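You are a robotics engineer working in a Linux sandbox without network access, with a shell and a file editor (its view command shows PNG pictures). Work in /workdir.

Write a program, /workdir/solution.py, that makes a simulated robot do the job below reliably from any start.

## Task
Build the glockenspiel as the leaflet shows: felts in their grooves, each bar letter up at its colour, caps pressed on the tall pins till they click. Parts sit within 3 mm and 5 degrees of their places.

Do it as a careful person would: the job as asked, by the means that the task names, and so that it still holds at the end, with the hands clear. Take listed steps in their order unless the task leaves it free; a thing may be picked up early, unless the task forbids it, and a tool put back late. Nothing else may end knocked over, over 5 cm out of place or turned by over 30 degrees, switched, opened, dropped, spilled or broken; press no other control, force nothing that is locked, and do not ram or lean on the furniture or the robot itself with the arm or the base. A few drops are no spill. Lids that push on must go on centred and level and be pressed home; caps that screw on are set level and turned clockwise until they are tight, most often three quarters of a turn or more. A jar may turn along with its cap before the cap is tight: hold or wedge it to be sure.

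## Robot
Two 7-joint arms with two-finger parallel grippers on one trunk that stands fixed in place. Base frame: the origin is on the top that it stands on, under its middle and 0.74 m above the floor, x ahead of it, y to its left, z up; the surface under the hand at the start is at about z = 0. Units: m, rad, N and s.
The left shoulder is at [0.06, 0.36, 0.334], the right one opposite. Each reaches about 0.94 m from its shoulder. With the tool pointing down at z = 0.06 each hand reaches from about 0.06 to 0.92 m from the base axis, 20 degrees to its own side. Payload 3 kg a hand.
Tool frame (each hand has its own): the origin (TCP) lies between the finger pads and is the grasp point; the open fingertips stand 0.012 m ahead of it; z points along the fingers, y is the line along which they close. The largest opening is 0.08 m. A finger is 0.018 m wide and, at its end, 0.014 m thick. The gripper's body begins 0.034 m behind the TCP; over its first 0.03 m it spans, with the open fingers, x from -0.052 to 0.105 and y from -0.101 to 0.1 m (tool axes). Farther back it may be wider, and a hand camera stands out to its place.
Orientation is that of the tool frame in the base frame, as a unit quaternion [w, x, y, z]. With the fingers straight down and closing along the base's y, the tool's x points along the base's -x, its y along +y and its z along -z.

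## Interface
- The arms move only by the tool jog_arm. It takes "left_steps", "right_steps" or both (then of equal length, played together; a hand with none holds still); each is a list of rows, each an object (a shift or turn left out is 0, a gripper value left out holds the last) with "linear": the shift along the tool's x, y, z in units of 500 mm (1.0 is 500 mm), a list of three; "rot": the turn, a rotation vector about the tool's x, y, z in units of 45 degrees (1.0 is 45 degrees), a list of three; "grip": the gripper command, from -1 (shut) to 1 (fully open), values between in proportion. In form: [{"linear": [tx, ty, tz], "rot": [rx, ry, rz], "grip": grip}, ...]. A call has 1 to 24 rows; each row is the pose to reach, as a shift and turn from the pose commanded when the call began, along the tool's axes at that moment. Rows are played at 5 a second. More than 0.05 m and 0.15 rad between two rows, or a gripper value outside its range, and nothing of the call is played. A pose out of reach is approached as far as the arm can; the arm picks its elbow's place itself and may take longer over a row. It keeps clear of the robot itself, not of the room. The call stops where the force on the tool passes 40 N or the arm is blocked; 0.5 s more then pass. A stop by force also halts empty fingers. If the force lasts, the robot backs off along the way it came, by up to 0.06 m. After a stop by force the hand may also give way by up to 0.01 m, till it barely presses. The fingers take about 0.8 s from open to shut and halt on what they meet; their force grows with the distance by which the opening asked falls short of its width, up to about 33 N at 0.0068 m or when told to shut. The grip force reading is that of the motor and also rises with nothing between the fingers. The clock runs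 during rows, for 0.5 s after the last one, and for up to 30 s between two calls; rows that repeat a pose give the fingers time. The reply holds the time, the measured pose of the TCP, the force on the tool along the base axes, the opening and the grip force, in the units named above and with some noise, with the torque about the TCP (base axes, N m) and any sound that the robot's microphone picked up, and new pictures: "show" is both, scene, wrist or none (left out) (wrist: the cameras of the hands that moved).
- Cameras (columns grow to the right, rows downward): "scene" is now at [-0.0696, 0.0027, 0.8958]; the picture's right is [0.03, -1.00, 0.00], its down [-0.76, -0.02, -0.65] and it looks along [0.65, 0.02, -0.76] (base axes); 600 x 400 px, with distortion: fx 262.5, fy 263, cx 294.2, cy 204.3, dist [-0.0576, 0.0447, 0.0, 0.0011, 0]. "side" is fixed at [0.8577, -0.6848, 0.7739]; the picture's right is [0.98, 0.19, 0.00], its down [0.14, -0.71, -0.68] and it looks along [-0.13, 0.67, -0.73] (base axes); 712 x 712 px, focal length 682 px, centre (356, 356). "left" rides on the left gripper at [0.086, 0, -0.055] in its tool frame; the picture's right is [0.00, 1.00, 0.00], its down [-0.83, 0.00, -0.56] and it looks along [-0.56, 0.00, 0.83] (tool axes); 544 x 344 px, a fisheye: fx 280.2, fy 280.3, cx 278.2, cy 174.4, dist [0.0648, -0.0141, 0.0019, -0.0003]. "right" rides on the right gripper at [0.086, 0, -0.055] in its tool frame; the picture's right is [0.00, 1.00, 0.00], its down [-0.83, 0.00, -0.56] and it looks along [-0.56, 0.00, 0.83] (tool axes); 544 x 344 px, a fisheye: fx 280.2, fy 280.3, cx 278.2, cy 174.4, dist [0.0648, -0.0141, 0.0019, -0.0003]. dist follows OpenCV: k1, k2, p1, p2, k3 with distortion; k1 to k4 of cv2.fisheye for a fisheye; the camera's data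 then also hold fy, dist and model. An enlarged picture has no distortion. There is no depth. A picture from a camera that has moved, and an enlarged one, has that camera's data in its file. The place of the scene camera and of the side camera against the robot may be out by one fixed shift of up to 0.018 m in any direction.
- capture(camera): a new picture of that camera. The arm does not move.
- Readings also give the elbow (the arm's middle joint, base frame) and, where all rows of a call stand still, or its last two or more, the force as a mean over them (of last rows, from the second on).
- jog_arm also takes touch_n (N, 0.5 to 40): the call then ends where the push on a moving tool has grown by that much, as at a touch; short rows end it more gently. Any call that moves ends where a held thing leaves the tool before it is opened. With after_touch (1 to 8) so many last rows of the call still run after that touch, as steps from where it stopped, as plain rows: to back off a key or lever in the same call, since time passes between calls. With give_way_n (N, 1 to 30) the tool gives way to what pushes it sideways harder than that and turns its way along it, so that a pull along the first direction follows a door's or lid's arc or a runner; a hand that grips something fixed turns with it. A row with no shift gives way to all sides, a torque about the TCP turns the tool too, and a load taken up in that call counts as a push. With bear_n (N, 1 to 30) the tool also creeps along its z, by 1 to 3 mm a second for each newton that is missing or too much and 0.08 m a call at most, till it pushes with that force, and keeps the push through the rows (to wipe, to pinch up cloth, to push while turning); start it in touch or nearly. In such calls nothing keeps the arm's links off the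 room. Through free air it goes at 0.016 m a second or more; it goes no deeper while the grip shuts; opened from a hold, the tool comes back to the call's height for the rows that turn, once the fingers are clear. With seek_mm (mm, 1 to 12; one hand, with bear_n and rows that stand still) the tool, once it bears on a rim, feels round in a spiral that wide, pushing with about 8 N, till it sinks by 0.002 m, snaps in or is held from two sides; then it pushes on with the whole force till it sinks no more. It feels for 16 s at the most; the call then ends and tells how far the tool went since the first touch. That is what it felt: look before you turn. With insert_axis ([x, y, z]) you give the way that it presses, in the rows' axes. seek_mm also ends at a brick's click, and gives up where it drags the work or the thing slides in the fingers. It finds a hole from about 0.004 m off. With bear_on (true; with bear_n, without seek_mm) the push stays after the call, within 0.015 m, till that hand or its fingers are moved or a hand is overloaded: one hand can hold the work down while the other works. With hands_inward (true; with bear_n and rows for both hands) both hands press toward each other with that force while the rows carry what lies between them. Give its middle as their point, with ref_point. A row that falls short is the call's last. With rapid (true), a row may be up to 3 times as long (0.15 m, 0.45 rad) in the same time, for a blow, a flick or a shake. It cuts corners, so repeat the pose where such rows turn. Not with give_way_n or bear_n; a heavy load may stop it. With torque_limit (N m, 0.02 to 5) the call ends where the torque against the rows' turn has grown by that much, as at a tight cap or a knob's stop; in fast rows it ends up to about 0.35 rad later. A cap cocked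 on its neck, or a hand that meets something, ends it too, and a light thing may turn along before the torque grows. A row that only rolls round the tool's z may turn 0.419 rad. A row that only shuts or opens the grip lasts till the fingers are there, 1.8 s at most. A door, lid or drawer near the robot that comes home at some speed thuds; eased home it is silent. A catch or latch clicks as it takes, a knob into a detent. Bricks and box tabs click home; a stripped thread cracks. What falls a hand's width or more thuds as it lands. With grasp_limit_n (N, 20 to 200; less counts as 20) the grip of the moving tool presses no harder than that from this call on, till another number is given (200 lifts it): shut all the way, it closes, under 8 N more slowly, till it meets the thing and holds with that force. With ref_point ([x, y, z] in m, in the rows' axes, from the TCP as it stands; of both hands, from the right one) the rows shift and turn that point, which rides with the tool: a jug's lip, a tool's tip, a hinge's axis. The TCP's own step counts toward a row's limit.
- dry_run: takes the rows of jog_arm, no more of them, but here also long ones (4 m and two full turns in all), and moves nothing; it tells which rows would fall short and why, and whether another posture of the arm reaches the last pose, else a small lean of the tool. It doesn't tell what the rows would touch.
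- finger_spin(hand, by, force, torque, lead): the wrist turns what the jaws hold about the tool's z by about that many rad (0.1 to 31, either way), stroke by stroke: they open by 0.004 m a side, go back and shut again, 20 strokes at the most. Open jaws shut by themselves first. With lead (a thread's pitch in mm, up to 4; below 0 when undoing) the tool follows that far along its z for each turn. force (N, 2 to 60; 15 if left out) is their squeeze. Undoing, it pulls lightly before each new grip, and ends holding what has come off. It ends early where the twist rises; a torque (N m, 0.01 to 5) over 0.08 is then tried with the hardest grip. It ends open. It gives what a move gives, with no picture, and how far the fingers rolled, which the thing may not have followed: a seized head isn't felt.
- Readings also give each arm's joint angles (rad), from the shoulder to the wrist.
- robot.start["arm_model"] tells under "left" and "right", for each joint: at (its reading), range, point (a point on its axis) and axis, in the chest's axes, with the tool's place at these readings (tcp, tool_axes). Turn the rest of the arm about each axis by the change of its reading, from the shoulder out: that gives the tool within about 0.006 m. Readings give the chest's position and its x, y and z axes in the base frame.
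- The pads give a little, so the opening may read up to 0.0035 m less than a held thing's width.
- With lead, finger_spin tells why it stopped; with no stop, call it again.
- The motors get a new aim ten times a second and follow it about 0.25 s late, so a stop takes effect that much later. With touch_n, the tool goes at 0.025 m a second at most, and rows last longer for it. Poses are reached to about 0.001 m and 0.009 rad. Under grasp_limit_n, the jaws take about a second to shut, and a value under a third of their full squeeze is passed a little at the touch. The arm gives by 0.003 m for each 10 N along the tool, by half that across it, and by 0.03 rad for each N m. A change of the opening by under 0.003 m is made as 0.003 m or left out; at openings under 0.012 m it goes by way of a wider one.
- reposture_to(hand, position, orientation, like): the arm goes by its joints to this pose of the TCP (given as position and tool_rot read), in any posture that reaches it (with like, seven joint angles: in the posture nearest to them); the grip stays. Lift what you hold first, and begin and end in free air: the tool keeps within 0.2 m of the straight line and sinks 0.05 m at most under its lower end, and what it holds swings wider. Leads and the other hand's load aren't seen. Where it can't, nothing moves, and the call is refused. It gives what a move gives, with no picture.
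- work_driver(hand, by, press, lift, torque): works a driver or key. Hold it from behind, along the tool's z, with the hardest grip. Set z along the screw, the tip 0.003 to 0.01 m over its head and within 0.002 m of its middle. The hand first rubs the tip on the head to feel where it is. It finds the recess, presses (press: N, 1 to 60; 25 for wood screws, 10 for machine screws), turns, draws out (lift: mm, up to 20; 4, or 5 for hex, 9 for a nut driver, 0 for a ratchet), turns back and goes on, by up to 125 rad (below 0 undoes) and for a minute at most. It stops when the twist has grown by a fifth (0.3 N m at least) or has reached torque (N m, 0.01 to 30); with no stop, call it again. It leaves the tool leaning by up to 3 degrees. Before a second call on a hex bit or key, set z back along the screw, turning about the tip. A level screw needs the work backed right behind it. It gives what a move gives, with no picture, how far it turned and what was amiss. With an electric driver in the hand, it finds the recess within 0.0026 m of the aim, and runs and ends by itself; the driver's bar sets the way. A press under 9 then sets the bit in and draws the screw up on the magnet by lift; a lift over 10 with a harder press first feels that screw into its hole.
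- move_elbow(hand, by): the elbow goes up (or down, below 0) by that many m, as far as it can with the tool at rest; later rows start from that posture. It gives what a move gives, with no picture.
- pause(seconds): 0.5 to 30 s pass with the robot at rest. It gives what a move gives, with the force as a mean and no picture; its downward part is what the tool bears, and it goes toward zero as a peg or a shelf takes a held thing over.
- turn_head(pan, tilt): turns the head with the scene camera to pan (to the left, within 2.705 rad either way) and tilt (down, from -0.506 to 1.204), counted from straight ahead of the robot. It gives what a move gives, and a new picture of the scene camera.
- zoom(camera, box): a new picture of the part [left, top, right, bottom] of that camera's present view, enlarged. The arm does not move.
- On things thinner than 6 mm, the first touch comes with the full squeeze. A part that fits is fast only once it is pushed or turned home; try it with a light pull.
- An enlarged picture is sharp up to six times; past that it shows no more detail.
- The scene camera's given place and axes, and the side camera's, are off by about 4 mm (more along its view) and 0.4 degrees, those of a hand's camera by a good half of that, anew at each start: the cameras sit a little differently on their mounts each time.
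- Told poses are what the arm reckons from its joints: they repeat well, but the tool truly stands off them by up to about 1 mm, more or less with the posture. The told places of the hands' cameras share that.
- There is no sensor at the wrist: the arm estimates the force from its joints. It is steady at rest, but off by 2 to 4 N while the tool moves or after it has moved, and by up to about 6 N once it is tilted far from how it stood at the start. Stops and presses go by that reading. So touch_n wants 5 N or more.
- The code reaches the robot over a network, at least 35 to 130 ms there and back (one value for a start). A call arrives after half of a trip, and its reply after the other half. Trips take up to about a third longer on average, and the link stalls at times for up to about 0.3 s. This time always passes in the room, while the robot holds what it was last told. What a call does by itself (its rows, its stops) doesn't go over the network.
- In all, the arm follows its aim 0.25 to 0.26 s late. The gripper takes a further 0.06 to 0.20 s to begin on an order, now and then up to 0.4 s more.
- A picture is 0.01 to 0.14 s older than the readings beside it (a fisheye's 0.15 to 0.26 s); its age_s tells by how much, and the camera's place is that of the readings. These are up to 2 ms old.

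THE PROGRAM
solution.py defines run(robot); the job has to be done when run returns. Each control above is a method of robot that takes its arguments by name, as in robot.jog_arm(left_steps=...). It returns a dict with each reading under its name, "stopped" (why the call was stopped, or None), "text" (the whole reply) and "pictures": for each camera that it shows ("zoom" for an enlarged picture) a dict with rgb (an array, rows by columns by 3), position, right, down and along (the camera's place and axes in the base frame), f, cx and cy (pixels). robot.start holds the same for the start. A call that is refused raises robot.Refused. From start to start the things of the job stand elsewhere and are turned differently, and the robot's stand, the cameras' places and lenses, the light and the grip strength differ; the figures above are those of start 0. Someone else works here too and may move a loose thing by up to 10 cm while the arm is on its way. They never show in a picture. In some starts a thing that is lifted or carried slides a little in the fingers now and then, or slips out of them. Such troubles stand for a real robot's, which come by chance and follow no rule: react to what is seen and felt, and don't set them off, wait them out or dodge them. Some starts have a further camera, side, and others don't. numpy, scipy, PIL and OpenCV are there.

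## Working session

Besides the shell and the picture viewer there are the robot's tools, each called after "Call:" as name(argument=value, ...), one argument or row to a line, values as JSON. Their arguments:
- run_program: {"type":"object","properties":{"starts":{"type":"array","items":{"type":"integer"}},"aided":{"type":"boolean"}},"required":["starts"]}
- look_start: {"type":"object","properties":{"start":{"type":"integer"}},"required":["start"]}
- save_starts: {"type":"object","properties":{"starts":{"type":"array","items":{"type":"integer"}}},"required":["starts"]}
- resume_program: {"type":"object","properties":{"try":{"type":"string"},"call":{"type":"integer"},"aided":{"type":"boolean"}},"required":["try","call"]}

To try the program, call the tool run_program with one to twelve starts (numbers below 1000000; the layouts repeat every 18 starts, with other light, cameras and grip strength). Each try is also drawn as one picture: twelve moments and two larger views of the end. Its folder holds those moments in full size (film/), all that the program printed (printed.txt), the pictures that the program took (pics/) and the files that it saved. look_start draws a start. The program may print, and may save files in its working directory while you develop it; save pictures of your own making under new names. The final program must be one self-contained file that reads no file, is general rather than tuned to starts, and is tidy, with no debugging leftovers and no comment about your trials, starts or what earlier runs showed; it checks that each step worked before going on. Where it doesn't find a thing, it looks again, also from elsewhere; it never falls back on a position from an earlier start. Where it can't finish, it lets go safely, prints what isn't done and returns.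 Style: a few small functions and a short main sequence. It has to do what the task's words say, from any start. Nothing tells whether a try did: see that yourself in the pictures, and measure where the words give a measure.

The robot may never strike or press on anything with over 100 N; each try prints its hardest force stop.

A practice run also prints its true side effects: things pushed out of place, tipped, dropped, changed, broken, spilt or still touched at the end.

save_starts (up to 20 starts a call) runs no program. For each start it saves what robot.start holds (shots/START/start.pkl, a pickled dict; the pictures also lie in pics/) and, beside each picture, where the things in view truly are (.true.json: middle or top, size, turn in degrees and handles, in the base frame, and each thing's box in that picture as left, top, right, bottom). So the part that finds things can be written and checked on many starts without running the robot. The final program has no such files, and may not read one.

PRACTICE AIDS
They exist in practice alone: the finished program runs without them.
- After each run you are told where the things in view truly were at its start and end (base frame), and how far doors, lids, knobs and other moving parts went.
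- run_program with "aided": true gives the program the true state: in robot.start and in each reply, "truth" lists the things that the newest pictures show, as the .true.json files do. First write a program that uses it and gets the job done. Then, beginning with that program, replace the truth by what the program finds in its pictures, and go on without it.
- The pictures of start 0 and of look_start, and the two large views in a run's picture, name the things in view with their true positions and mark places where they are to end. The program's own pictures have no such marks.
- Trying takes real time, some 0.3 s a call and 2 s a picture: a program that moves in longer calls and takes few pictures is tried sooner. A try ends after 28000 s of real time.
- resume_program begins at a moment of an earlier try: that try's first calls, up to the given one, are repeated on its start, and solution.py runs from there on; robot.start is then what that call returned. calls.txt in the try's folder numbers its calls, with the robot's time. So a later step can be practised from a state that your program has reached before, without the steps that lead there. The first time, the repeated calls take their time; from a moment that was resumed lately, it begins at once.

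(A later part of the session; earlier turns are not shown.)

```bash
cd /workdir && cat p3_job.py
```

```text
# ---------------------------------------------------------------- looking for things

def find_frame(arm):
    for x, y in ((0.58, 0.04), (0.66, 0.15), (0.52, -0.05)):
        arm.travel(pose_at((x, y * arm.side, 0.28), pitch=12), opening=0.08)
        view = arm.look()
        frame, score, _ = fit([view], frame_outline, spot_frame(view), (0.01, 0.01, 0, 0, 0, 3), (0.008, 0.006, 0.004, 0.002))
        mark([view], 'frame', frame, score)  #D
        if score > 0.48:
            return frame
    raise Stuck("the frame was not found")


def calibrate(arm):
    """Looks at the frame from several sides to learn its exact pose and how the camera sits."""
    frame, views = find_frame(arm), []
    for x, y, z, yaw, pitch in ((0, 0, 0.13, 0, 25), (0, -0.03, 0.09, -90, 0), (0, 0.03, 0.09, 90, 0),
                                (0.02, -0.08, 0.09, 0, 0), (0.02, 0.08, 0.09, 0, 0)):
        arm.travel(arm.leaned(frame @ pose_at((x, y * arm.side, z), yaw * arm.side, pitch)))
        views.append(arm.look(NEAR_BOX))
    frame, score, change = fit(views, frame_outline, frame, (0.005, 0.005, 0.0005, 0, 0, 2),
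                               (0.005, 0.005, 0.003, 0.002, 0.001, 0.0006), (0.003,) * 3 + (0.4,) * 3)
    mark(views, 'frame', frame, score); say('mount', fd(change))  #D
    if score < 0.4:
        raise Stuck("the frame could not be measured")
    arm.frame, arm.mount = frame, nudged(arm.mount, change)


def locate(arm, part, lost_at):
    """Looks for a part from one viewpoint after another. Returns the arm that has it in view, and its pose."""
    viewpoints = [(eye, x, y * eye.side) for x, y in (part.viewpoint, (0.0, 0.25), (0.1, 0.3), (0.05, 0.05))
                  for eye in (arm, arm.other)]
    if lost_at is not None:
        x, y, _ = place(inv(arm.frame), lost_at[:3, 3])
        viewpoints.insert(0, (arm, x + 0.03, y))
    for eye, x, y in viewpoints:
        eye.travel(eye.leaned(eye.frame @ pose_at((x, y, 0.22), pitch=8)), opening=0.08)
        view = eye.look()
        guesses = [pose for pose in part.spot(eye, view) if place(inv(eye.frame), pose[:3, 3])[1] * eye.side > -0.15]
        for guess in guesses[:3]:
            pose = part.measure(eye, guess, view)
            if pose is not None:
                return eye, pose
    raise Stuck(f"{part.name} was not found")


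def lengthwise(pose):
    """The pose of a long thing, turned end for end if its x points to the right or back to the robot."""
    return pose if pose[0, 0] + pose[1, 0] > 0 else pose @ pose_at(yaw=180)


def is_near(pose, seat, limits):
    """Whether a long thing is off its seat by less than the limits (m, degrees) on all six counts."""
    change = difference(seat, pose if pose[:3, 0] @ seat[:3, 0] > 0 else pose @ pose_at(yaw=180))
    return np.all(np.abs(np.r_[change[:3], np.degrees(change[3:])]) < limits)


def in_line(pose, other):
    """Whether two long things lie along the same line."""
    x, y, z = np.abs(place(inv(other), pose[:3, 3]))
    return x < 0.05 and y < 0.007 and z < 0.012 and abs(pose[:3, 0] @ other[:3, 0]) > 0.998


# ---------------------------------------------------------------- handling things

def needed_lift(arm, hand, width, opening, loose=(), floor=-1):
    """How far the hand has to be raised to keep its fingers and its body off the ground."""
    out = np.linspace(width / 2, opening / 2 + FINGER_THICKNESS + 0.001, 7)
    fingers = [(y, -FINGERTIP - 0.0008) for y in out] + [(out[-1] + 0.004, 0), (out[-1] + 0.009, 0.01), (out[-1] + 0.014, 0.02)]
    fingers = [(x, side * y, z) for x in np.linspace(-0.01, 0.01, 5) for y, z in fingers for side in (-1, 1)]
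    body = [(x, y, PALM - 0.001) for x in np.linspace(-0.025, 0.025, 8) for y in np.linspace(-0.103, 0.103, 27)]
    camera = [(x, y, PALM + 0.011) for x in np.linspace(-0.105, 0.052, 19) for y in np.linspace(-0.03, 0.03, 7)]
    points = place(hand, fingers + body + camera)
    return max(0, np.max(np.maximum(ground(arm, points, loose), floor) - points[:, 2]))


def grasp(arm, hand, narrowest, widest):
    """Comes in to the pose, feeling for anything in the way, and shuts the fingers on something of this width."""
    arm.failed_grasps.append(hand)
    if not arm.go(hand, step=0.005, rest=1, touch_n=7):
        if difference(hand, arm.pose)[2] > 0.004:
            arm.go(arm.pose @ pose_at((0, 0, 0.02)))
            raise Missed("the fingers met something on their way")
        arm.go(arm.pose @ pose_at((0, 0, 0.001)))
    opening = arm.opening
    arm.grip(0)
    width = arm.opening
    if not narrowest - 0.004 < width < widest + 0.0005:
        arm.grip(opening)
        raise Missed(f"the fingers shut to {width * 1000:.0f} mm")
    arm.failed_grasps.pop()
    arm.load = width


def put_back(arm, height=TRAVEL_HEIGHT + 0.02):
    """Sets down what the hand holds at the place that was chosen for it, feeling for the ground."""
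    arm.travel(raised(arm.way_back, 0.03), rest=0, height=height)
    arm.go(arm.way_back, step=0.004, rest=1, touch_n=6)
    arm.grip(max(arm.opening + 0.012, 0.028))


def hand_over(giver, part, held, roll):
    """Passes a strip that is held the wrong side up to the other hand. Returns its pose in that hand."""
    taker, hold = giver.other, part.other_hold(held)
    meeting = pose_at((0.03, 0, 0.15))
    giver.travel(giver.frame @ meeting @ pose_at(roll=-giver.side * roll / 2) @ inv(held), height=0.15)
    hand = taker.frame @ meeting @ pose_at(roll=giver.side * roll / 2) @ hold
    taker.parked = False
    taker.go(hand @ pose_at((0, 0, 0.12)), hand @ pose_at((0, 0, 0.04)), opening=part.size[1] + 0.018, rest=1)
    grasp(taker, hand, part.size[1], part.size[1])
    taker.way_back = part.rest_for(taker, inv(hold))
    giver.grip(giver.opening + 0.018)
    giver.go(giver.pose @ pose_at((0, 0, 0.12)))
    return inv(hold)


# ---------------------------------------------------------------- the parts
# Each part can spot itself in a wide view, measure its pose from close by, tell whether it is
# home, and make one move toward home, which returns the pose where it should lie afterwards.

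class Strip:
    """What felts and bars have in common: however they lie or lean, they can be measured and taken."""

    neighbours = ()

    def is_new(self, arm, pose):
        return not any(in_line(pose, arm.frame @ part.seat) for part in arm.fitted if type(part) is type(self))

    def spot(self, arm, view):
        found = []
        for pose, _ in sorted(self.candidates(arm, view), key=lambda spot: -spot[1] * 0.5 ** arm.doubts(spot[0])):
            if self.is_new(arm, pose) and not any(in_line(pose, other) for other in found):
                found.append(lengthwise(pose))
        return found

    def look_across(self, arm, guess):
        views, middle = [], arm.middle_yaw(guess)
        for turn in (90 * arm.side, -90 * arm.side):
            yaw = middle + np.clip(wrap(angles(guess)[0] - middle, 180) + turn, 10 - WRIST_TURN, WRIST_TURN - 10)
            arm.travel(arm.leaned(pose_at(guess[:3, 3], yaw) @ pose_at((-0.03, 0, 0.1))), opening=0.08)
            views.append(arm.look(self.box))
        return views

    def measure_fallen(self, arm, views, wide, guess):
        fits = [(pose, score * self.likeness(views, pose)) for pose, score in fit_fallen(views, wide, guess, self)
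                if self.is_new(arm, pose)]
        pose, score = max(fits, key=lambda pair: pair[1], default=(guess, 0))
        mark(views, 'f' + self.tag, pose, score)  #D
        if score > 0.45:
            return lengthwise(pose)
        arm.false_spots.append(guess)

    def in_the_way(self, arm, strip):
        return [(inv(arm.frame) @ pose, size) for pose, size in self.neighbours if not in_line(pose, strip)]

    def plan_grasp(self, arm, strip, loose):
        """The cost, hand's pose and opening of the grasp that gets the best grip and touches nothing else."""
        (yaw, pitch, roll), plans = angles(strip), []
        section = np.array(list(product((0,), (-0.5, 0.5), (-0.5, 0.5)))) * self.size
        usual, wanted = self.hold[0, 3], FINGERTIP - self.hold[2, 3] + self.size[2] / 2 - 0.0005
        holds = [usual, -usual, *np.linspace(-1, 1, 14) * (self.size[0] / 2 - 0.013)]
        for along, turn, lean in product(holds, (0, 180), {0, round(wrap(roll, 90)), -5, 5, -12, 12}):
            middle = pose_at(place(strip, (along, 0, 0)), yaw, pitch, np.clip(lean, -18, 18)) @ pose_at(yaw=turn)
            if not arm.can_turn_to(middle):
                continue
            middle = arm.leaned(middle)
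            corners = section @ strip[:3, :3].T @ middle[:3, :3]
            _, width, height = np.ptp(corners, axis=0)
            lowest_touch = min(corners[np.argmax(corners @ (0, side, 0.5)), 2] for side in (-1, 1))
            depth = min(height / 2 - 0.0003, 0.008) if abs(wrap(roll, self.symmetry)) > 8 else FINGERTIP - self.hold[2, 3]
            hand = middle @ pose_at((0, 0, FINGERTIP - depth))
            for margin in (0.016, 0.007):
                lift = max(0, needed_lift(arm, hand, width, width + margin, loose) - 0.001)
                overlap = depth + lowest_touch - lift
                cost = (max(0, wanted - overlap) / 0.001 + 20 * (overlap < 0.0025) + 10 * arm.failures(hand)
                        + min(abs(along * np.cos(np.radians(turn)) - usual) / 0.015, 2) + abs(along) / 0.1
                        + abs(wrap(lean - roll, 90)) / 10 + turn / 90 - margin / 0.01)
                plans.append((cost, raised(hand, lift), width + margin))
                plans[-1] += ((turn, round(along * 1000), lean, round(float(lift) * 1000, 1), round(float(overlap) * 1000, 1), margin),)  #D
        say('  plan', *[(round(float(c), 2), fmt(h), k) for c, h, o, k in sorted(plans, key=lambda plan: plan[0])[:1]])  #D
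        return min(plans, key=lambda plan: plan[0])[:3]

    def nudge(self, arm, strip, loose):
        """Pushes a strip that has no room beside it along its length, until it has some at one end."""
        level, plans = pose_at(strip[:3, 3], *angles(strip)[:2]), []
        for way, distance in product((-1, 1), (0.035, 0.055, 0.075)):
            then = self.plan_grasp(arm, level @ pose_at((way * distance, 0, 0)) @ inv(level) @ strip, loose)[0]
            for turn, aside in product(range(0, 360, 90), (0, -0.007, 0.007)):
                ends = [place(level, (way * (at - self.size[0] / 2), aside, FINGERTIP - 0.002)) for at in (-0.024, distance - 0.012)]
                path = [arm.leaned(pose_at(at, angles(level)[0] + turn)) for at in np.linspace(*ends, 4)]
                lift = max(needed_lift(arm, hand, 0, 0, loose) for hand in path)
                cost = then + distance / 0.02 + lift / 0.0005 + abs(aside) / 0.007 + 10 * arm.failures(path[0])
                if arm.can_turn_to(path[0]):
                    plans.append((cost, raised(path[0], lift), raised(path[-1], lift)))
        cost, start, end = min(plans, key=lambda plan: plan[0])
        say('  nudge', float(cost), start, end)  #D
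        arm.travel(raised(start, 0.035), opening=0, rest=1)
        if not (arm.go(start, step=0.005, touch_n=7) and arm.go(end, step=0.005, touch_n=12)):
            arm.failed_grasps.append(start)
        arm.go(raised(arm.pose, 0.02))
        raise Missed("there was no room for the fingers, so it was pushed along")

    def rest_for(self, arm, held, lean=0):
        """The hand's pose that sets the held strip down at the free place."""
        rest = arm.frame @ raised(arm.free_place, self.size[2] / 2 - 0.002)
        hands = [arm.leaned(rest @ pose_at(yaw=turn, roll=lean) @ inv(held)) for turn in (0, 180)]
        return hands[0] if arm.can_turn_to(hands[0]) else hands[1]

    def move(self, arm, strip):
        """Fits a strip that comes up squarely, turns over one that is the wrong side up, sets down any other."""
        loose = self.in_the_way(arm, strip)
        cost, hand, opening = self.plan_grasp(arm, strip, loose)
        if cost > 12:
            self.nudge(arm, strip, loose)
        arm.travel(raised(hand, 0.035), opening=opening, rest=1)
        grasp(arm, hand, min(self.size), norm(self.size[1:]))
        seen = inv(hand) @ strip
        yaw, pitch, seen_roll = angles(seen)
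        rolls = [roll for roll in (0, 90, 180, -90) if abs(self.size[1 + roll % 180 // 90] - 0.0018 - arm.opening) < 0.0018]
        roll = wrap(min(rolls, key=lambda roll: abs(wrap(roll - seen_roll)), default=seen_roll), self.symmetry)
        held = pose_at(seen[:3, 3] * (1, 0, 1), yaw, pitch)
        say('  held', seen, 'w', arm.opening, 'roll', float(roll))  #D
        self.note_place(arm, strip)
        arm.way_back = self.rest_for(arm, held, np.clip(-roll, -20, 20) if abs(roll) < 0.4 * self.symmetry else 0)
        if not rolls or abs(wrap(seen_roll, 90)) > 10 or abs(pitch) > 4 or abs(held[0, 3] + self.hold[0, 3]) > self.leeway:
            return None
        if abs(roll) == self.symmetry / 2:
            seated = self.fit_in(arm.other, hand_over(arm, self, lengthwise(held), abs(roll)))
        else:
            seated = roll == 0 and self.fit_in(arm, held)
        return arm.frame @ self.seat if seated else None


class Felt(Strip):
    size, symmetry, viewpoint, box = FELT, 180, (0.06, 0.02), None
    hold, leeway, fallen_outline = pose_at((-0.072, 0, 0.012)), 0.005, staticmethod(fallen_felt_outline)
    tag = 'felt'  #D

    def __init__(self, side):
        self.name = "the near felt" if side < 0 else "the far felt"
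        self.seat = pose_at((side * GROOVE_X, 0, FELT[2] / 2), 90 + side * GROOVE_SLANT)

    def candidates(self, arm, view):
        """The felt that is nearest to the frame is in the way of the other, so it comes first."""
        felts = list(spot_felts(view, arm.frame))
        self.neighbours = [(felt, FELT) for felt, score in felts if score > 0.85 and felt[2, 3] < arm.frame[2, 3] - 0.015]
        return [(felt, min(score, 0.7) - norm((felt - arm.frame)[:2, 3])) for felt, score in felts]

    def likeness(self, views, felt):
        return 1

    def measure(self, arm, guess, wide=None):
        views = self.look_across(arm, guess)
        felt, score, _ = fit(views, felt_outline, pose_at(guess[:3, 3], angles(guess)[0]),
                             (0.005, 0.005, 0.005, 0, 2, 2), (0.008, 0.005, 0.003, 0.002, 0.001))
        mark(views, 'felt', felt, score)  #D
        if score > 0.72 or score > 0.55 and self.is_home(arm, felt):
            return felt
        return self.measure_fallen(arm, views, wide or views[0], guess)

    def is_home(self, arm, felt):
        say('  off seat', fd(difference(arm.frame @ self.seat, lengthwise(felt))))  #D
        return is_near(felt, arm.frame @ self.seat, (0.003, 0.0015, 0.0025, 5, 0.7, 0.7))

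    def note_place(self, arm, felt):
        pass

    def other_hold(self, held):
        return pose_at(yaw=180) @ self.hold

    def in_hand(self, arm, guess):
        view = arm.look(NEAR_BOX)
        felt, score, _ = fit([view], lambda eye: felt_outline(eye, arm.opening + 0.0003), view.hand @ guess,
                             (0.005, 0.0003, 0.001, 0, 1, 0.3), (0.006, 0.004, 0.002, 0.001, 0.0006))
< truncated lines 277-283 >
... groove, slides it into the groove's corner and rolls it upright."""
        foot = pose_at((0, 0, -FELT[2] / 2))
        above, dipped, *path = (seat @ foot @ pose_at(np.array(mm) / 1000, roll=roll) @ inv(held @ foot) for *mm, roll in (
            (2.2, 2.2, 14, 8), (2.2, 2.2, 2.8, 8), (-2.2, -2.0, 2.8, 8), (-1.5, -1.0, 0.5, 3), (0, 0, -2, 0)))
        arm.go(raised(seat @ inv(held), 0.02), above, dipped, step=0.004, rest=1, touch_n=7)
        if arm.pose[2, 3] < dipped[2, 3] + 0.0035:
            arm.go(*path, step=0.0015, rest=2)
        say('  depth', 1000 * (arm.pose[2, 3] - path[-1][2, 3]))  #D
        return arm.pose[2, 3] < path[-1][2, 3] + 0.002

    def fit_in(self, arm, held):
        seat, held = arm.frame @ self.seat @ pose_at(yaw=90 + 90 * arm.side), lengthwise(held)
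        for _ in range(3):
            arm.travel(raised(seat @ inv(held), 0.042))
            held = self.in_hand(arm, held)
            if self.tuck(arm, seat, held):
                arm.go(seat @ inv(held))
                arm.grip(0.018)
                return True
        return False


class Bar(Strip):
    symmetry, viewpoint, box = 360, (-0.01, RACK_Y), NEAR_BOX
    hold, leeway = pose_at((0, 0, 0.0093)), 0.024

    def __init__(self, note):
        self.name, self.note, self.size = f"bar {NOTES[note]}", note, BARS[note]
        self.outline, self.fallen_outline = bar_outline(note), bar_outline(note, fallen=True)
        self.seat = pose_at((0, NOTE_Y[note], FELT[2] + self.size[2] / 2))
        self.tag = f'bar{note}'  #D

    def candidates(self, arm, view):
        self.neighbours = [(bar, BARS[note]) for note in range(self.note + 1, self.note // 4 * 4 + 4)
                           for bar, score in spot_bars(view, arm.frame, note) if score > 0.7]
        return spot_bars(view, arm.frame, self.note)

    def likeness(self, views, bar):
        broadside = max(views, key=lambda view: abs(place(inv(bar), view.camera[:3, 3])[2]))
        return face_match(broadside, bar, self.note)

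    def measure(self, arm, guess, wide=None):
        """Looks along the bar and makes sure by its holes, length and colour that it is this one."""
        level = pose_at(guess[:3, 3], angles(lengthwise(guess))[0])
        hand = raised(level @ self.hold, 0.055)
        arm.travel(arm.leaned(hand if arm.can_turn_to(hand) else hand @ pose_at(yaw=180)), opening=0.04)
        view = arm.look(NEAR_BOX)
        fits = []
        for note, roll in product(range(8), (0, 180)):
            bar, score, _ = fit([view], bar_outline(note), level @ pose_at(roll=roll),
                                (0.005, 0.005, 0.004, 1, 1, 2), (0.005, 0.003, 0.001, 0.0006))
            fits.append((score * face_match(view, bar, note), note, bar))
        score, _, bar = max((entry for entry in fits if entry[1] == self.note), key=lambda entry: entry[0])
        best = max(entry[0] for entry in fits)
        mark([view], self.tag, bar, score); say('  scores', np.round([f[0] for f in fits[::2]], 2), np.round([f[0] for f in fits[1::2]], 2))  #D
        if self.is_new(arm, bar) and (score > max(0.62, 0.93 * best) or score > 0.5 and self.is_home(arm, bar)):
            return bar
        if best < 0.7:
            return self.measure_fallen(arm, self.look_across(arm, level), wide or view, level)
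        arm.false_spots.append(guess)

    def is_home(self, arm, bar):
        say('  off seat', fd(difference(arm.frame @ self.seat, lengthwise(bar))))  #D
        return is_near(bar, arm.frame @ self.seat, (0.002, 0.002, 0.003, 4, 2.5, 3))

    def note_place(self, arm, bar):
        """The place on the rails where a bar lay properly is free from now on."""
        slot = pose_at((place(inv(arm.frame), bar[:3, 3])[0], RACK_Y * arm.side, TRAY_TOP + RAIL_HEIGHT), 90)
        if is_near(bar, arm.frame @ slot, (0.01, 0.001, 0.007, 5, 5, 5)):
            arm.free_place = slot

    def other_hold(self, held):
        return pose_at((-held[0, 3] + (0.024 if held[0, 3] > 0.004 else -0.024), 0, self.hold[2, 3] - 0.001))

    def in_hand(self, arm, guess):
        view = arm.look(NEAR_BOX)
        bar, score, _ = fit([view], self.outline, view.hand @ guess, (0.004, 0.0005, 0.002, 1, 2, 1), (0.005, 0.003, 0.001, 0.0006))
        mark([view], self.tag, bar, score); say('  in hand', inv(view.hand) @ bar)  #D
        if score < 0.5:
            raise Missed("it does not lie in the fingers as it should")
        return inv(view.hand) @ bar

    def fit_in(self, arm, held):
        """Lowers the bar over its pins until the fingertips are just above its neighbour."""
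        seat = arm.frame @ self.seat
        for _ in range(3):
            arm.travel(raised(seat @ inv(held), 0.028))
            held = self.in_hand(arm, held)
            above = raised(seat @ inv(held), 0.024)
            low = raised(above, seat[2, 3] + self.size[2] / 2 + FINGERTIP + 0.0005 - above[2, 3])
            arm.go(above, above, low, step=0.003, rest=1, touch_n=6)
            if arm.pose[2, 3] < low[2, 3] + 0.002:
                arm.grip(0.03)
                return True
        return False


def foot_of(cap):
    """The level pose under a cap, with x toward its closed end if it lies on its side."""
    if lies(cap):
        return pose_at(cap[:3, 3] - (0, 0, CAP_RADIUS), heading(cap[:3, 2]))
    return pose_at(cap[:3, 3] - (0, 0, CAP_HEIGHT / 2))


def bench(arm):
    """The place between the emptied rails where this arm stands caps up, turned to keep the wrist off the leaflet."""
    return arm.frame @ pose_at((0, RACK_Y * arm.side, TRAY_TOP), -60 * arm.side)


def plan_cap_grasp(arm, views, cap):
    """The hand's pose and opening that take the cap most squarely and touch nothing else."""
    foot, plans = foot_of(cap), []
    others = clutter(views, arm.frame, foot)
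    for turn in range(0, 360, 15):
        sin, cos = np.abs([np.sin(np.radians(turn)), np.cos(np.radians(turn))])
        opening = 0.007 + (2 * CAP_RADIUS * cos + CAP_HEIGHT * sin if lies(cap) else 2 * CAP_RADIUS)
        for shift in (0, -0.003, 0.003, -0.006, 0.006):
            hand = arm.leaned(foot @ pose_at(yaw=turn) @ pose_at((shift, 0, 0.013 if lies(cap) else 0.0175)))
            if arm.can_turn_to(hand) and arm.can_turn_to(bench(arm) @ inv(foot) @ hand):
                lift = needed_lift(arm, hand, 2 * CAP_RADIUS, opening, floor=foot[2, 3])
                x, y, _ = np.abs(place(inv(hand), others)).T
                touched = np.sum((x < FINGER_WIDTH / 2) & (np.abs(y - (opening + FINGER_THICKNESS) / 2) < FINGER_THICKNESS / 2))
                cost = (lift / 0.001 + touched / 60 + abs(shift) / 0.004 + abs(angles(hand)[0]) / 200 + 4 * arm.failures(hand)
                        + lies(cap) * (abs(wrap(turn, 90)) / 10 + sin / 2))
                plans.append((cost, raised(hand, lift), opening))
                plans[-1] += ((turn, shift, round(lift * 1000, 1), int(touched)),)  #D
    say('  plan', *[(round(float(c), 2), fmt(h), k) for c, h, o, k in sorted(plans, key=lambda plan: plan[0])[:1]])  #D
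    return min(plans, key=lambda plan: plan[0])[1:3]


class Cap:
    size, viewpoint = np.array([2 * CAP_RADIUS, 2 * CAP_RADIUS, CAP_HEIGHT]), (0.1, 0.3)

    def __init__(self, note):
        self.name, self.views, self.clicked = f"the cap of {NOTES[note]}", None, False
        self.seat = pose_at((-PIN_X[note], NOTE_Y[note], CAP_SEAT))

    def spot(self, arm, view):
        """Any loose cap will do. One at the bench is in the way, so it comes first."""
        def rank(spot):
            pose, match = spot
            match += 0.5 * (norm((pose - bench(arm))[:3, 3]) < 0.03)
            return match * 0.4 ** (within(FRAME, place(inv(arm.frame), pose[:3, 3]), 0.02) + arm.doubts(pose))

        return [pose for pose, _ in sorted(spot_caps(view, arm.frame), key=rank, reverse=True)]

    def is_on_pin(self, arm, cap):
        return norm((cap - arm.frame @ self.seat)[:2, 3]) < 0.003

    def measure(self, arm, guess, wide=None):
        """Looks at the place from two sides, and from two others if that has failed before."""
        local, on_pin = place(inv(arm.frame), guess[:3, 3]), self.is_on_pin(arm, guess)
        in_the_open = on_pin or within(TRAY, local, -0.02) and not within(FRAME, local, 0.04)
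        toward = 0 if in_the_open else np.clip(wrap(heading(-local) * arm.side + 90) - 90, -140, 0)
        toward += 30 * (arm.doubts(guess) % 3)
        first, second = (arm.leaned(pose_at(guess[:3, 3] + (0, 0, 0.06), (toward + turn) * arm.side)) for turn in (35, -35))
        arm.travel(first, opening=0.04)
        self.views = [arm.look(CAP_BOX)]
        arm.go(second, rest=3)
        self.views.append(arm.look(CAP_BOX))
        grey = [view.brightness() for view in self.views]
        if on_pin:
            cap, score, _ = fit(grey, cap_outline, guess, (0.001, 0.001, 0.004, 2, 2, 0), (0.005, 0.003, 0.002, 0.001))
            mark(self.views, 'cap', cap, score)  #D
            return cap if score > 0.45 else None
        cap, score = fit_cap(grey, pinpoint(arm, self.views, guess))
        mark(self.views, 'cap', cap, score); say('  local', np.round(place(inv(arm.frame), cap[:3, 3]) * 1000, 1))  #D
        if score > 0.58 and not over_tall_pin(arm.frame, cap, 0.005):
            return cap
        arm.false_spots.append(guess)

    def is_home(self, arm, cap):
        say('  cap off', np.round(1000 * place(inv(arm.frame @ self.seat), cap[:3, 3]), 1)) if self.is_on_pin(arm, cap) else 0  #D
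        return self.clicked and norm((cap - arm.frame @ self.seat)[:3, 3]) < 0.002

    def tip(self, arm, cap):
        """Gives a cap at the bench most of a quarter turn, closed end upward, and lets it settle."""
        hand = foot_of(cap) @ pose_at((0.0045, 0, 0.0157), pitch=45)
        arm.way_back = bench(arm) @ pose_at((0, 0, 0.0172), pitch=-30)
        arm.go(raised(hand, 0.04), raised(hand, 0.015), opening=0.022, rest=1)
        grasp(arm, hand, 2 * CAP_RADIUS, 2 * CAP_RADIUS)
        arm.go(raised(hand, 0.012), raised(arm.way_back, 0.01), step=0.01)
        arm.go(arm.way_back, step=0.003, rest=1, touch_n=6)
        arm.grip(0.022)

    def in_hand(self, arm, guess):
        view = arm.look(NEAR_BOX)
        cap, score, _ = fit([view.brightness()], cap_outline, view.hand @ guess, (0.002, 0.0003, 0.001, 0, 3, 0), (0.004, 0.002, 0.001, 0.0005))
        mark([view], 'cap', cap, score); say('  in hand', inv(view.hand) @ cap, guess)  #D
        return inv(view.hand) @ cap if score > 0.5 else None

    def press(self, arm, held):
        """Sets the held cap on its pin and presses it home. False if it didn't go on."""
        over = raised(arm.frame @ self.seat, TALL_PIN + CAP_HEIGHT / 2 - CAP_SEAT)
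        arm.travel(raised(over @ inv(held), 0.006))
        held = self.in_hand(arm, held)
        if held is None:
            return False
        clicks = arm.clicks
        arm.go(raised(over @ inv(held), 0.004), raised(over @ inv(held), -0.006), step=0.002, rest=1, touch_n=6)
        say('  depth', 1000 * place(inv(over), (arm.pose @ held)[:3, 3]))  #D
        arm.play([arm.pose] * 10, bear_n=30, seek_mm=3)
        say('  depth', 1000 * place(inv(over), (arm.pose @ held)[:3, 3]))  #D
        self.clicked = arm.clicks > clicks
        return self.clicked or (arm.pose @ held)[2, 3] < over[2, 3] - 0.005

    def push_home(self, arm, cap):
        """Pushes on a cap that sits on its pin, with the shut fingertips."""
        top = pose_at(cap[:3, 3] + (0, 0, CAP_HEIGHT / 2 + FINGERTIP))
        arm.travel(raised(top, 0.006), opening=0)
        clicks = arm.clicks
        arm.go(raised(top, -0.025), step=0.0015, touch_n=37)
        self.clicked = self.clicked or arm.clicks > clicks

    def move(self, arm, cap):
        """Presses a standing cap on; tips one that lies ready at the bench; brings any other there."""
        foot, at_bench = foot_of(cap), raised(bench(arm), CAP_RADIUS)
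        if self.is_on_pin(arm, cap):
            self.push_home(arm, cap)
            return arm.frame @ self.seat
        if cap[2, 2] < 0.7 and norm((cap - at_bench)[:3, 3]) < 0.02 and abs(angles(inv(at_bench) @ foot)[0]) < 20:
            self.tip(arm, cap)
            return at_bench
        hand, opening = plan_cap_grasp(arm, self.views, cap)
        arm.way_back = raised(bench(arm) @ inv(foot) @ hand, 0.0005)
        arm.go(raised(hand, 0.05), raised(hand, 0.022), opening=opening, rest=1)
        grasp(arm, hand, 2 * CAP_RADIUS, opening - 0.0065)
        squarely = cap[2, 2] > 0.7 and hand[2, 2] > 0.9999 and norm((hand - cap)[:2, 3]) < 0.001
        if squarely and self.press(arm, pose_at((0, 0, cap[2, 3] - hand[2, 3]))):
            arm.grip(0.02)
            return arm.frame @ self.seat
        way = place(inv(arm.frame), np.linspace(arm.pose[:3, 3], at_bench[:3, 3]))
        put_back(arm, TRAVEL_HEIGHT if within(FRAME, way, 0.05).any() else 0.014)
        return at_bench


# ---------------------------------------------------------------- the job

def empty_hands(arm):
    """Sets down whatever is still held. Returns the hand's pose where it was let go, if there was anything."""
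    if arm.load and arm.other.load:
        arm.other.grip(arm.other.opening + 0.018)
        arm.other.go(arm.other.pose @ pose_at((0, 0, 0.12)))
    for holder in (arm, arm.other):
        if holder.load:
            put_back(holder)
            return holder.pose


def install(arm, part, rounds=14):
    """Finds, measures and moves a part until it is seen to be home."""
    expected = lost_at = None
    say('=====', part.name)  #D
    for _ in range(rounds):
        try:
            if arm.load or arm.other.load:
                lost_at = empty_hands(arm)
            pose = None if expected is None else part.measure(arm, expected)
            if pose is None:
                arm, pose = locate(arm, part, lost_at)
            if part.is_home(arm, pose):
                return arm.fitted.append(part)
            expected, lost_at = part.move(arm, pose), None
        except Missed as miss:
            print(f"{part.name}: {miss}; looking again")
            say('MISSED', miss)  #D
            expected, lost_at = None, (arm.other if arm.parked else arm).pose
    raise Stuck(f"{part.name} could not be fitted")


def run(robot):
    left, right = Arm(robot, "left"), Arm(robot, "right")
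    left.other, right.other, left.fitted = right, left, right.fitted
    steps = [(right, Felt(side)) for side in (-1, 1)]
    steps += [(right if note < 4 else left, Bar(note)) for note in range(8)]
    steps += [(right if note < 4 else left, Cap(note)) for note in reversed(range(8))]
    try:
        calibrate(left)
        calibrate(right)
        while steps:
            install(*steps[0])
            steps.pop(0)
    except (Stuck, Missed) as trouble:
        print(f"Stopped: {trouble}. Not done: {', '.join(part.name for _, part in steps)}.")
        with suppress(Missed):
            empty_hands(right)
    left.park()
    right.park()
```

```bash
cd /workdir && cat p2_find.py
```

```text
# ---------------------------------------------------------------- spotting things in a wide view

def chroma(log):
    return np.float32(log - log.mean(axis=-1, keepdims=True))


def grid(size, pixel):
    ticks = np.arange(-(size / 2 // pixel), size / 2 // pixel + 1) * pixel
    return np.meshgrid(ticks, ticks, indexing="ij")


def best_matches(image, model, yaws, points, count):
    """Where a model, turned by any of the yaws, correlates best with a map: (pose, score) pairs."""
    middle = ((len(model) - 1) / 2,) * 2
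    image, model = np.float32(np.atleast_3d(image)), np.float32(np.atleast_3d(model))
    scores = np.array([
        sum(cv2.filter2D(image[..., k], -1, cv2.warpAffine(model[..., k], turn, model.shape[:2]), borderType=0)
            for k in range(model.shape[2]))
        for turn in (cv2.getRotationMatrix2D(middle, float(yaw), 1) for yaw in yaws)])
    best = scores.max(axis=0)
    peaks = np.argwhere(best == cv2.dilate(best, np.ones((9, 9))))
    peaks = peaks[np.argsort(-best[tuple(peaks.T)])[:count]]
    return [(pose_at(points[r, c], yaws[scores[:, r, c].argmax()]), best[r, c]) for r, c in peaks]


def contrast_model(inside, outside):
    return inside / inside.sum() - outside / outside.sum()


def spot_frame(view):
    """The frame's rough pose: the best match of its wood, its dots and the blue round it."""
    log, seen, points = view.from_above(pose_at((0.6, 0, -TABLE_TOP)), (0.7, 0.9), 0.002)
    x, y = grid(0.42, 0.002)
    model = np.zeros(x.shape + (3,)) + BLUE
    model[within(FRAME, np.dstack([x, y]))] = WOOD
    for colour, at in zip(COLOURS, NOTE_Y):
        model[np.hypot(x, y - at) < DOT_RADIUS] = colour
    inside = within(FRAME, np.dstack([x, y]), 0.025)
    model, image = chroma(np.log(model)), chroma(log)
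    model = (model - model[inside].mean(axis=0)) * inside[..., None]
    image = (image - image[seen].mean(axis=0)) * seen[..., None]
    return best_matches(image, model, range(-60, 61, 3), points, 1)[0][0]


def work_map(view, frame, height, pixel, margin=-0.004):
    """The table round the frame from above, at a height over the tray, and where it is seen."""
    log, seen, points = view.from_above(frame @ pose_at((0, 0, TRAY_TOP + height)), (0.56, 1.04), pixel)
    eye, rays = place(inv(frame), view.camera[:3, 3]), place(inv(frame), points)
    on_table = eye + (rays - eye) * (eye[2] - TABLE_TOP) / (eye[2] - rays[..., 2:])
    return log, seen & within(TABLE, on_table, margin), points


def within(box, points, margin=0.0):
    return np.all((points[..., :2] > np.array(box[0:4:2]) - margin) & (points[..., :2] < np.array(box[1:4:2]) + margin), -1)


def fixtures():
    """The tray, its rails and brackets, and the frame with its grooves and pins, as (pose, size) of their tops."""
    tops = [((np.mean(TRAY[:2]), 0, TRAY_TOP), np.diff(TRAY)[::2], 0), ((0, 0, 0), np.diff(FRAME)[::2], 0)]
    for a, b in product((-1, 1), repeat=2):
        tops.append(((0.008, a * RACK_Y + b * RAIL_Y, TRAY_TOP + RAIL_HEIGHT), (0.21, 0.008), 0))
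        tops.append(((a * 0.0555, b * 0.15, TRAY_TOP + BRACKET_HEIGHT), (0.046, 0.046), 0))
    for side, height in ((-1, TALL_PIN), (1, SHORT_PIN)):
        tops.append(((side * GROOVE_X, 0, GROOVE_WALL + 0.0015), (0.017, 0.298), side * GROOVE_SLANT))
        tops += [((side * x, y, height), (0.006, 0.006), 0) for x, y in zip(PIN_X, NOTE_Y)]
    return [(pose_at(middle, yaw), np.r_[size, 0]) for middle, size, yaw in tops]


FIXTURES = fixtures()


def ground(arm, points, loose=()):
    """The height of what stands under the points: the table, a fixture, a fitted part or one of the loose ones."""
    local = place(inv(arm.frame), points)
    heights = np.full(local.shape[:-1], TABLE_TOP)
    for pose, size in (*FIXTURES, *((part.seat, part.size) for part in arm.fitted), *loose):
        x, y, _ = np.moveaxis(np.abs((local - pose[:3, 3]) @ pose[:3, :3]) - size / 2, -1, 0)
        heights = np.where((x < 0.001) & (y < 0.001), np.maximum(heights, pose[2, 3] + size[2] / 2), heights)
    return arm.frame[2, 3] + heights


def along_ray(view, pose, height):
    """The pose, slid along the camera's line of sight to a height."""
    ray = pose[:3, 3] - view.camera[:3, 3]
    return pose_at(ray * (height - pose[2, 3]) / ray[2]) @ pose


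def onto_frame(view, frame, pose, rise):
    """The pose as it would be at this rise over the frame if it is seen against the frame."""
    lifted = along_ray(view, pose, frame[2, 3] + rise)
    return lifted if within(FRAME, place(inv(frame), lifted[:3, 3])) else pose


def spot_felts(view, frame):
    """Poses of long red strips, each with how clearly it shows."""
    log, seen, points = work_map(view, frame, FELT[2] / 2, 0.002)
    redness = np.clip(log @ (1, -2, 1), 0.1, 0.6) * seen
    x, y = np.abs(grid(0.34, 0.002))
    inside = (x < FELT[0] / 2) & (y < FELT[1] / 2)
    model = contrast_model(inside, (x < FELT[0] / 2 + 0.02) & (y < 0.018) & ~inside)
    for pose, match in best_matches(redness, model, np.arange(0, 180, 2), points, 12):
        if match > 0.25:
            pose, score, _ = fit([view], felt_outline, onto_frame(view, frame, pose, FELT[2] / 2),
                                 (0.01, 0.005, 0.001, 0, 0, 2), (0.015, 0.01, 0.005, 0.003, 0.002))
            mark([view], 'felt', pose, score); say('  match', float(match))  #D
            if score > 0.35:
                yield pose, score


def spot_bars(view, frame, note):
    """Poses of grey strips that may be this note's bar, either side up, each with how well it fits."""
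    log, seen, points = work_map(view, frame, RAIL_HEIGHT + BARS[note][2] / 2, 0.002)
    greyness = np.clip(1.8 - np.abs(log @ (1, 0, -1) - 0.11) / 0.15, 0, 1) * seen
    x, y = np.abs(grid(0.22, 0.002))
    inside = (x < BARS[note][0] / 2) & (y < BARS[note][1] / 2)
    around = (x < BARS[note][0] / 2 + 0.02) & (y < BARS[note][1] / 2 + 0.008) & ~inside
    sticker = np.hypot(x, y) < STICKER_RADIUS
    for pose, match in best_matches(greyness, contrast_model(inside & ~sticker, around), np.arange(0, 180, 5), points, 20):
        for roll, weight in ((0, 1), (180, 0.6)) if match > 0.15 else ():
            start = onto_frame(view, frame, pose, FELT[2] + BARS[note][2] / 2) @ pose_at(roll=roll)
            bar, score, _ = fit([view], bar_outline(note), start, (0.01, 0.004, 0.004, 0, 0, 3), (0.01, 0.006, 0.003, 0.002))
            score *= weight * face_match(view, bar, note)
            if score > 0.2:
                mark([view], f'bar{note}', bar, score)  #D
                yield bar, score


def face_match(view, bar, note):
    """From 0 to 1: how well the middle of a bar shows the hue of a note's sticker, or none if it is the underside."""
    side = np.sign(place(inv(bar), view.camera[:3, 3])[2])
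    log, _, _ = view.from_above(bar @ pose_at((0, 0, side * BARS[note][2] / 2)), (0.04, 0.04), 0.001)
    x, y = grid(0.04, 0.001)
    radius = np.hypot(x, y)
    step = chroma(log[radius < 0.008].mean(axis=0) - log[(radius > 0.012) & (abs(y) < 0.008)].mean(axis=0))
    hue = hue_step(COLOURS[note], STEEL)
    return np.clip(step @ hue / norm(hue) / max(norm(step), 0.08) if side > 0 else 1.5 - norm(step) / 0.08, 0, 1)


def fit_fallen(views, wide, guess, part):
    """The pose and score of a strip that may lean and lie on any side, from its rough pose in a wide view."""
    def fitted(start, reaches):
        pose, score, _ = fit(views, part.fallen_outline, start, (0.006, 0.005, 0.005, 15, 4, 3), reaches)
        return pose, score

    def best(fits, count):
        return sorted(fits, key=lambda pair: -pair[1])[:count]

    ends = [[along_ray(wide, guess @ pose_at((side * part.size[0] / 2, 0, 0)), guess[2, 3] + rise)[:3, 3]
             for rise in np.arange(-0.036, 0.05, 0.012)] for side in (-1, 1)]
    starts = [pose_at((a + b) / 2, heading(b - a), np.degrees(np.arcsin((a - b)[2] / norm(a - b))), roll)
              for a, b in product(*ends) if abs(a[2] - b[2]) < 0.35 * part.size[0] for roll in (0, 50, -50)]
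    rough = best([fitted(start, (0.006, 0.004, 0.002)) for start in starts], 6)
    return best([fitted(pose @ pose_at(roll=roll), (0.004, 0.003, 0.002, 0.001))
                 for pose, _ in rough for roll in range(0, part.symmetry, 45)], 48)


def darkness(log, most=np.inf):
    """How much darker than all round it each place of a 1 mm map is. Strips and shadows don't count."""
    light = cv2.GaussianBlur(log.max(axis=-1), (0, 0), 1)
    x, y = grid(0.046, 0.001)
    strokes = [np.uint8((np.abs(x * np.sin(turn) - y * np.cos(turn)) < 0.0007) & (np.hypot(x, y) < 0.0225))
               for turn in np.arange(8) * np.pi / 8]
    around = np.min([cv2.morphologyEx(light, cv2.MORPH_CLOSE, stroke) for stroke in strokes], axis=0)
    return cv2.GaussianBlur(np.minimum(around - light, most), (0, 0), 3.5)


def over_tall_pin(frame, pose, margin):
    x, y, _ = place(inv(frame), pose[:3, 3])
    return np.hypot(x + PIN_X, y - NOTE_Y).min() < margin


def spot_caps(view, frame):
    """Places of small dark things that are not on the pins, each with how clearly it shows."""
    log, seen, points = work_map(view, frame, CAP_RADIUS / 2, 0.001, margin=0.02)
    light = cv2.GaussianBlur(log.max(axis=-1), (0, 0), 2.5)
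    dark = np.minimum(darkness(log), np.percentile(light[seen], 75) - light - 0.45) * seen
    found = []
    for pose, match in best_matches(dark, np.ones((1, 1)), [0], points, 50):
        pose = onto_frame(view, frame, pose, BAR_TOP + CAP_RADIUS)
        if match > 0.3 and within(TABLE, place(inv(frame), pose[:3, 3]), 0.01) and not over_tall_pin(frame, pose, 0.011):
            found.append((pose, match))
            mark([view], 'cap', pose, match) if match > 0.5 else 0  #D
    return found


def pinpoint(arm, views, guess):
    """The point near the guess that is a dark spot in all the views and at a cap's height over the ground."""
    best = []
    for level in arm.frame[2, 3] + np.array([TABLE_TOP, TRAY_TOP, 0, BAR_TOP - 0.002]):
        maps = [view.from_above(pose_at((*guess[:2, 3], level + 0.0075)), (0.09, 0.09), 0.001) for view in views]
        points = maps[0][2]
        rests = cv2.dilate(np.uint8(np.abs(level - ground(arm, points)) < 0.003), np.ones((7, 7)))
        dark = np.min([darkness(log, 0.6) * seen for log, seen, _ in maps], axis=0) * rests
        dark -= 8 * norm(points - guess[:3, 3], axis=-1)
        best.append((dark.max(), points.reshape(-1, 3)[dark.argmax()]))
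    say('  pinpoint', round(max(b[0] for b in best), 2))  #D
    return max(best, key=lambda pair: pair[0])[1]


def lies(cap):
    return abs(cap[2, 2]) < 0.7


def fit_cap(views, point):
    """The pose and score of the cap near a point. Only its height tells which end of a standing one is up."""
    def fitted(start, reaches):
        spread = (0.0005, 0.004, 0.004, 20, 2, 0) if lies(start) else (0.004, 0.004, 0.002, 2, 2, 0)
        cap = fit(views, cap_outline, start, spread, reaches)[0]
        score = np.mean([fit([view], cap_outline, cap, (0.0004,) * 3 + (2, 2, 0), reaches[-2:])[1] for view in views])
        return cap, score - (0 if lies(cap) else 100 * max(0, abs(cap[2, 3] - point[2] - 0.0006) - 0.0006))

    fits = [fitted(pose_at(point + (x, y, 0), yaw, pitch), (0.004, 0.003, 0.002, 0.001, 0.0005))
            for x, y in ((0, 0), (0.005, 0), (-0.005, 0), (0, 0.005), (0, -0.005))
            for yaw, pitch in ((0, 0), (0, 90), (45, 90), (90, 90), (135, 90))]
    fits += [fitted(cap @ pose_at(roll=180), (0.002, 0.002, 0.001, 0.0005)) for cap, _ in fits]
    cap, score = max(fits, key=lambda pair: pair[1])
    say('  axis', round(heading(cap[:3, 2])), round(cap[2, 2], 2), 'next', round(max([0] + [s for p, s in fits if p[:3, 2] @ cap[:3, 2] < 0.7]), 2))  #D
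    return cap, score


def clutter(views, frame, middle):
    """The points round a pose, a little above it, near which all the views show sharp edges."""
    busy = True
    for view in views:
        log, seen, points = view.from_above(raised(middle, 0.005), (0.08, 0.08), 0.0005)
        sharp = norm(np.dstack(np.gradient(cv2.GaussianBlur(log, (0, 0), 1.2), axis=(0, 1))), axis=2) > 0.17
        busy &= (cv2.dilate(np.uint8(sharp), np.ones((9, 9))) > 0) | ~seen
    beside = norm(points - middle[:3, 3], axis=-1) > 0.013
    return points[busy & beside & within(TABLE, place(inv(frame), points), -0.006)]
```

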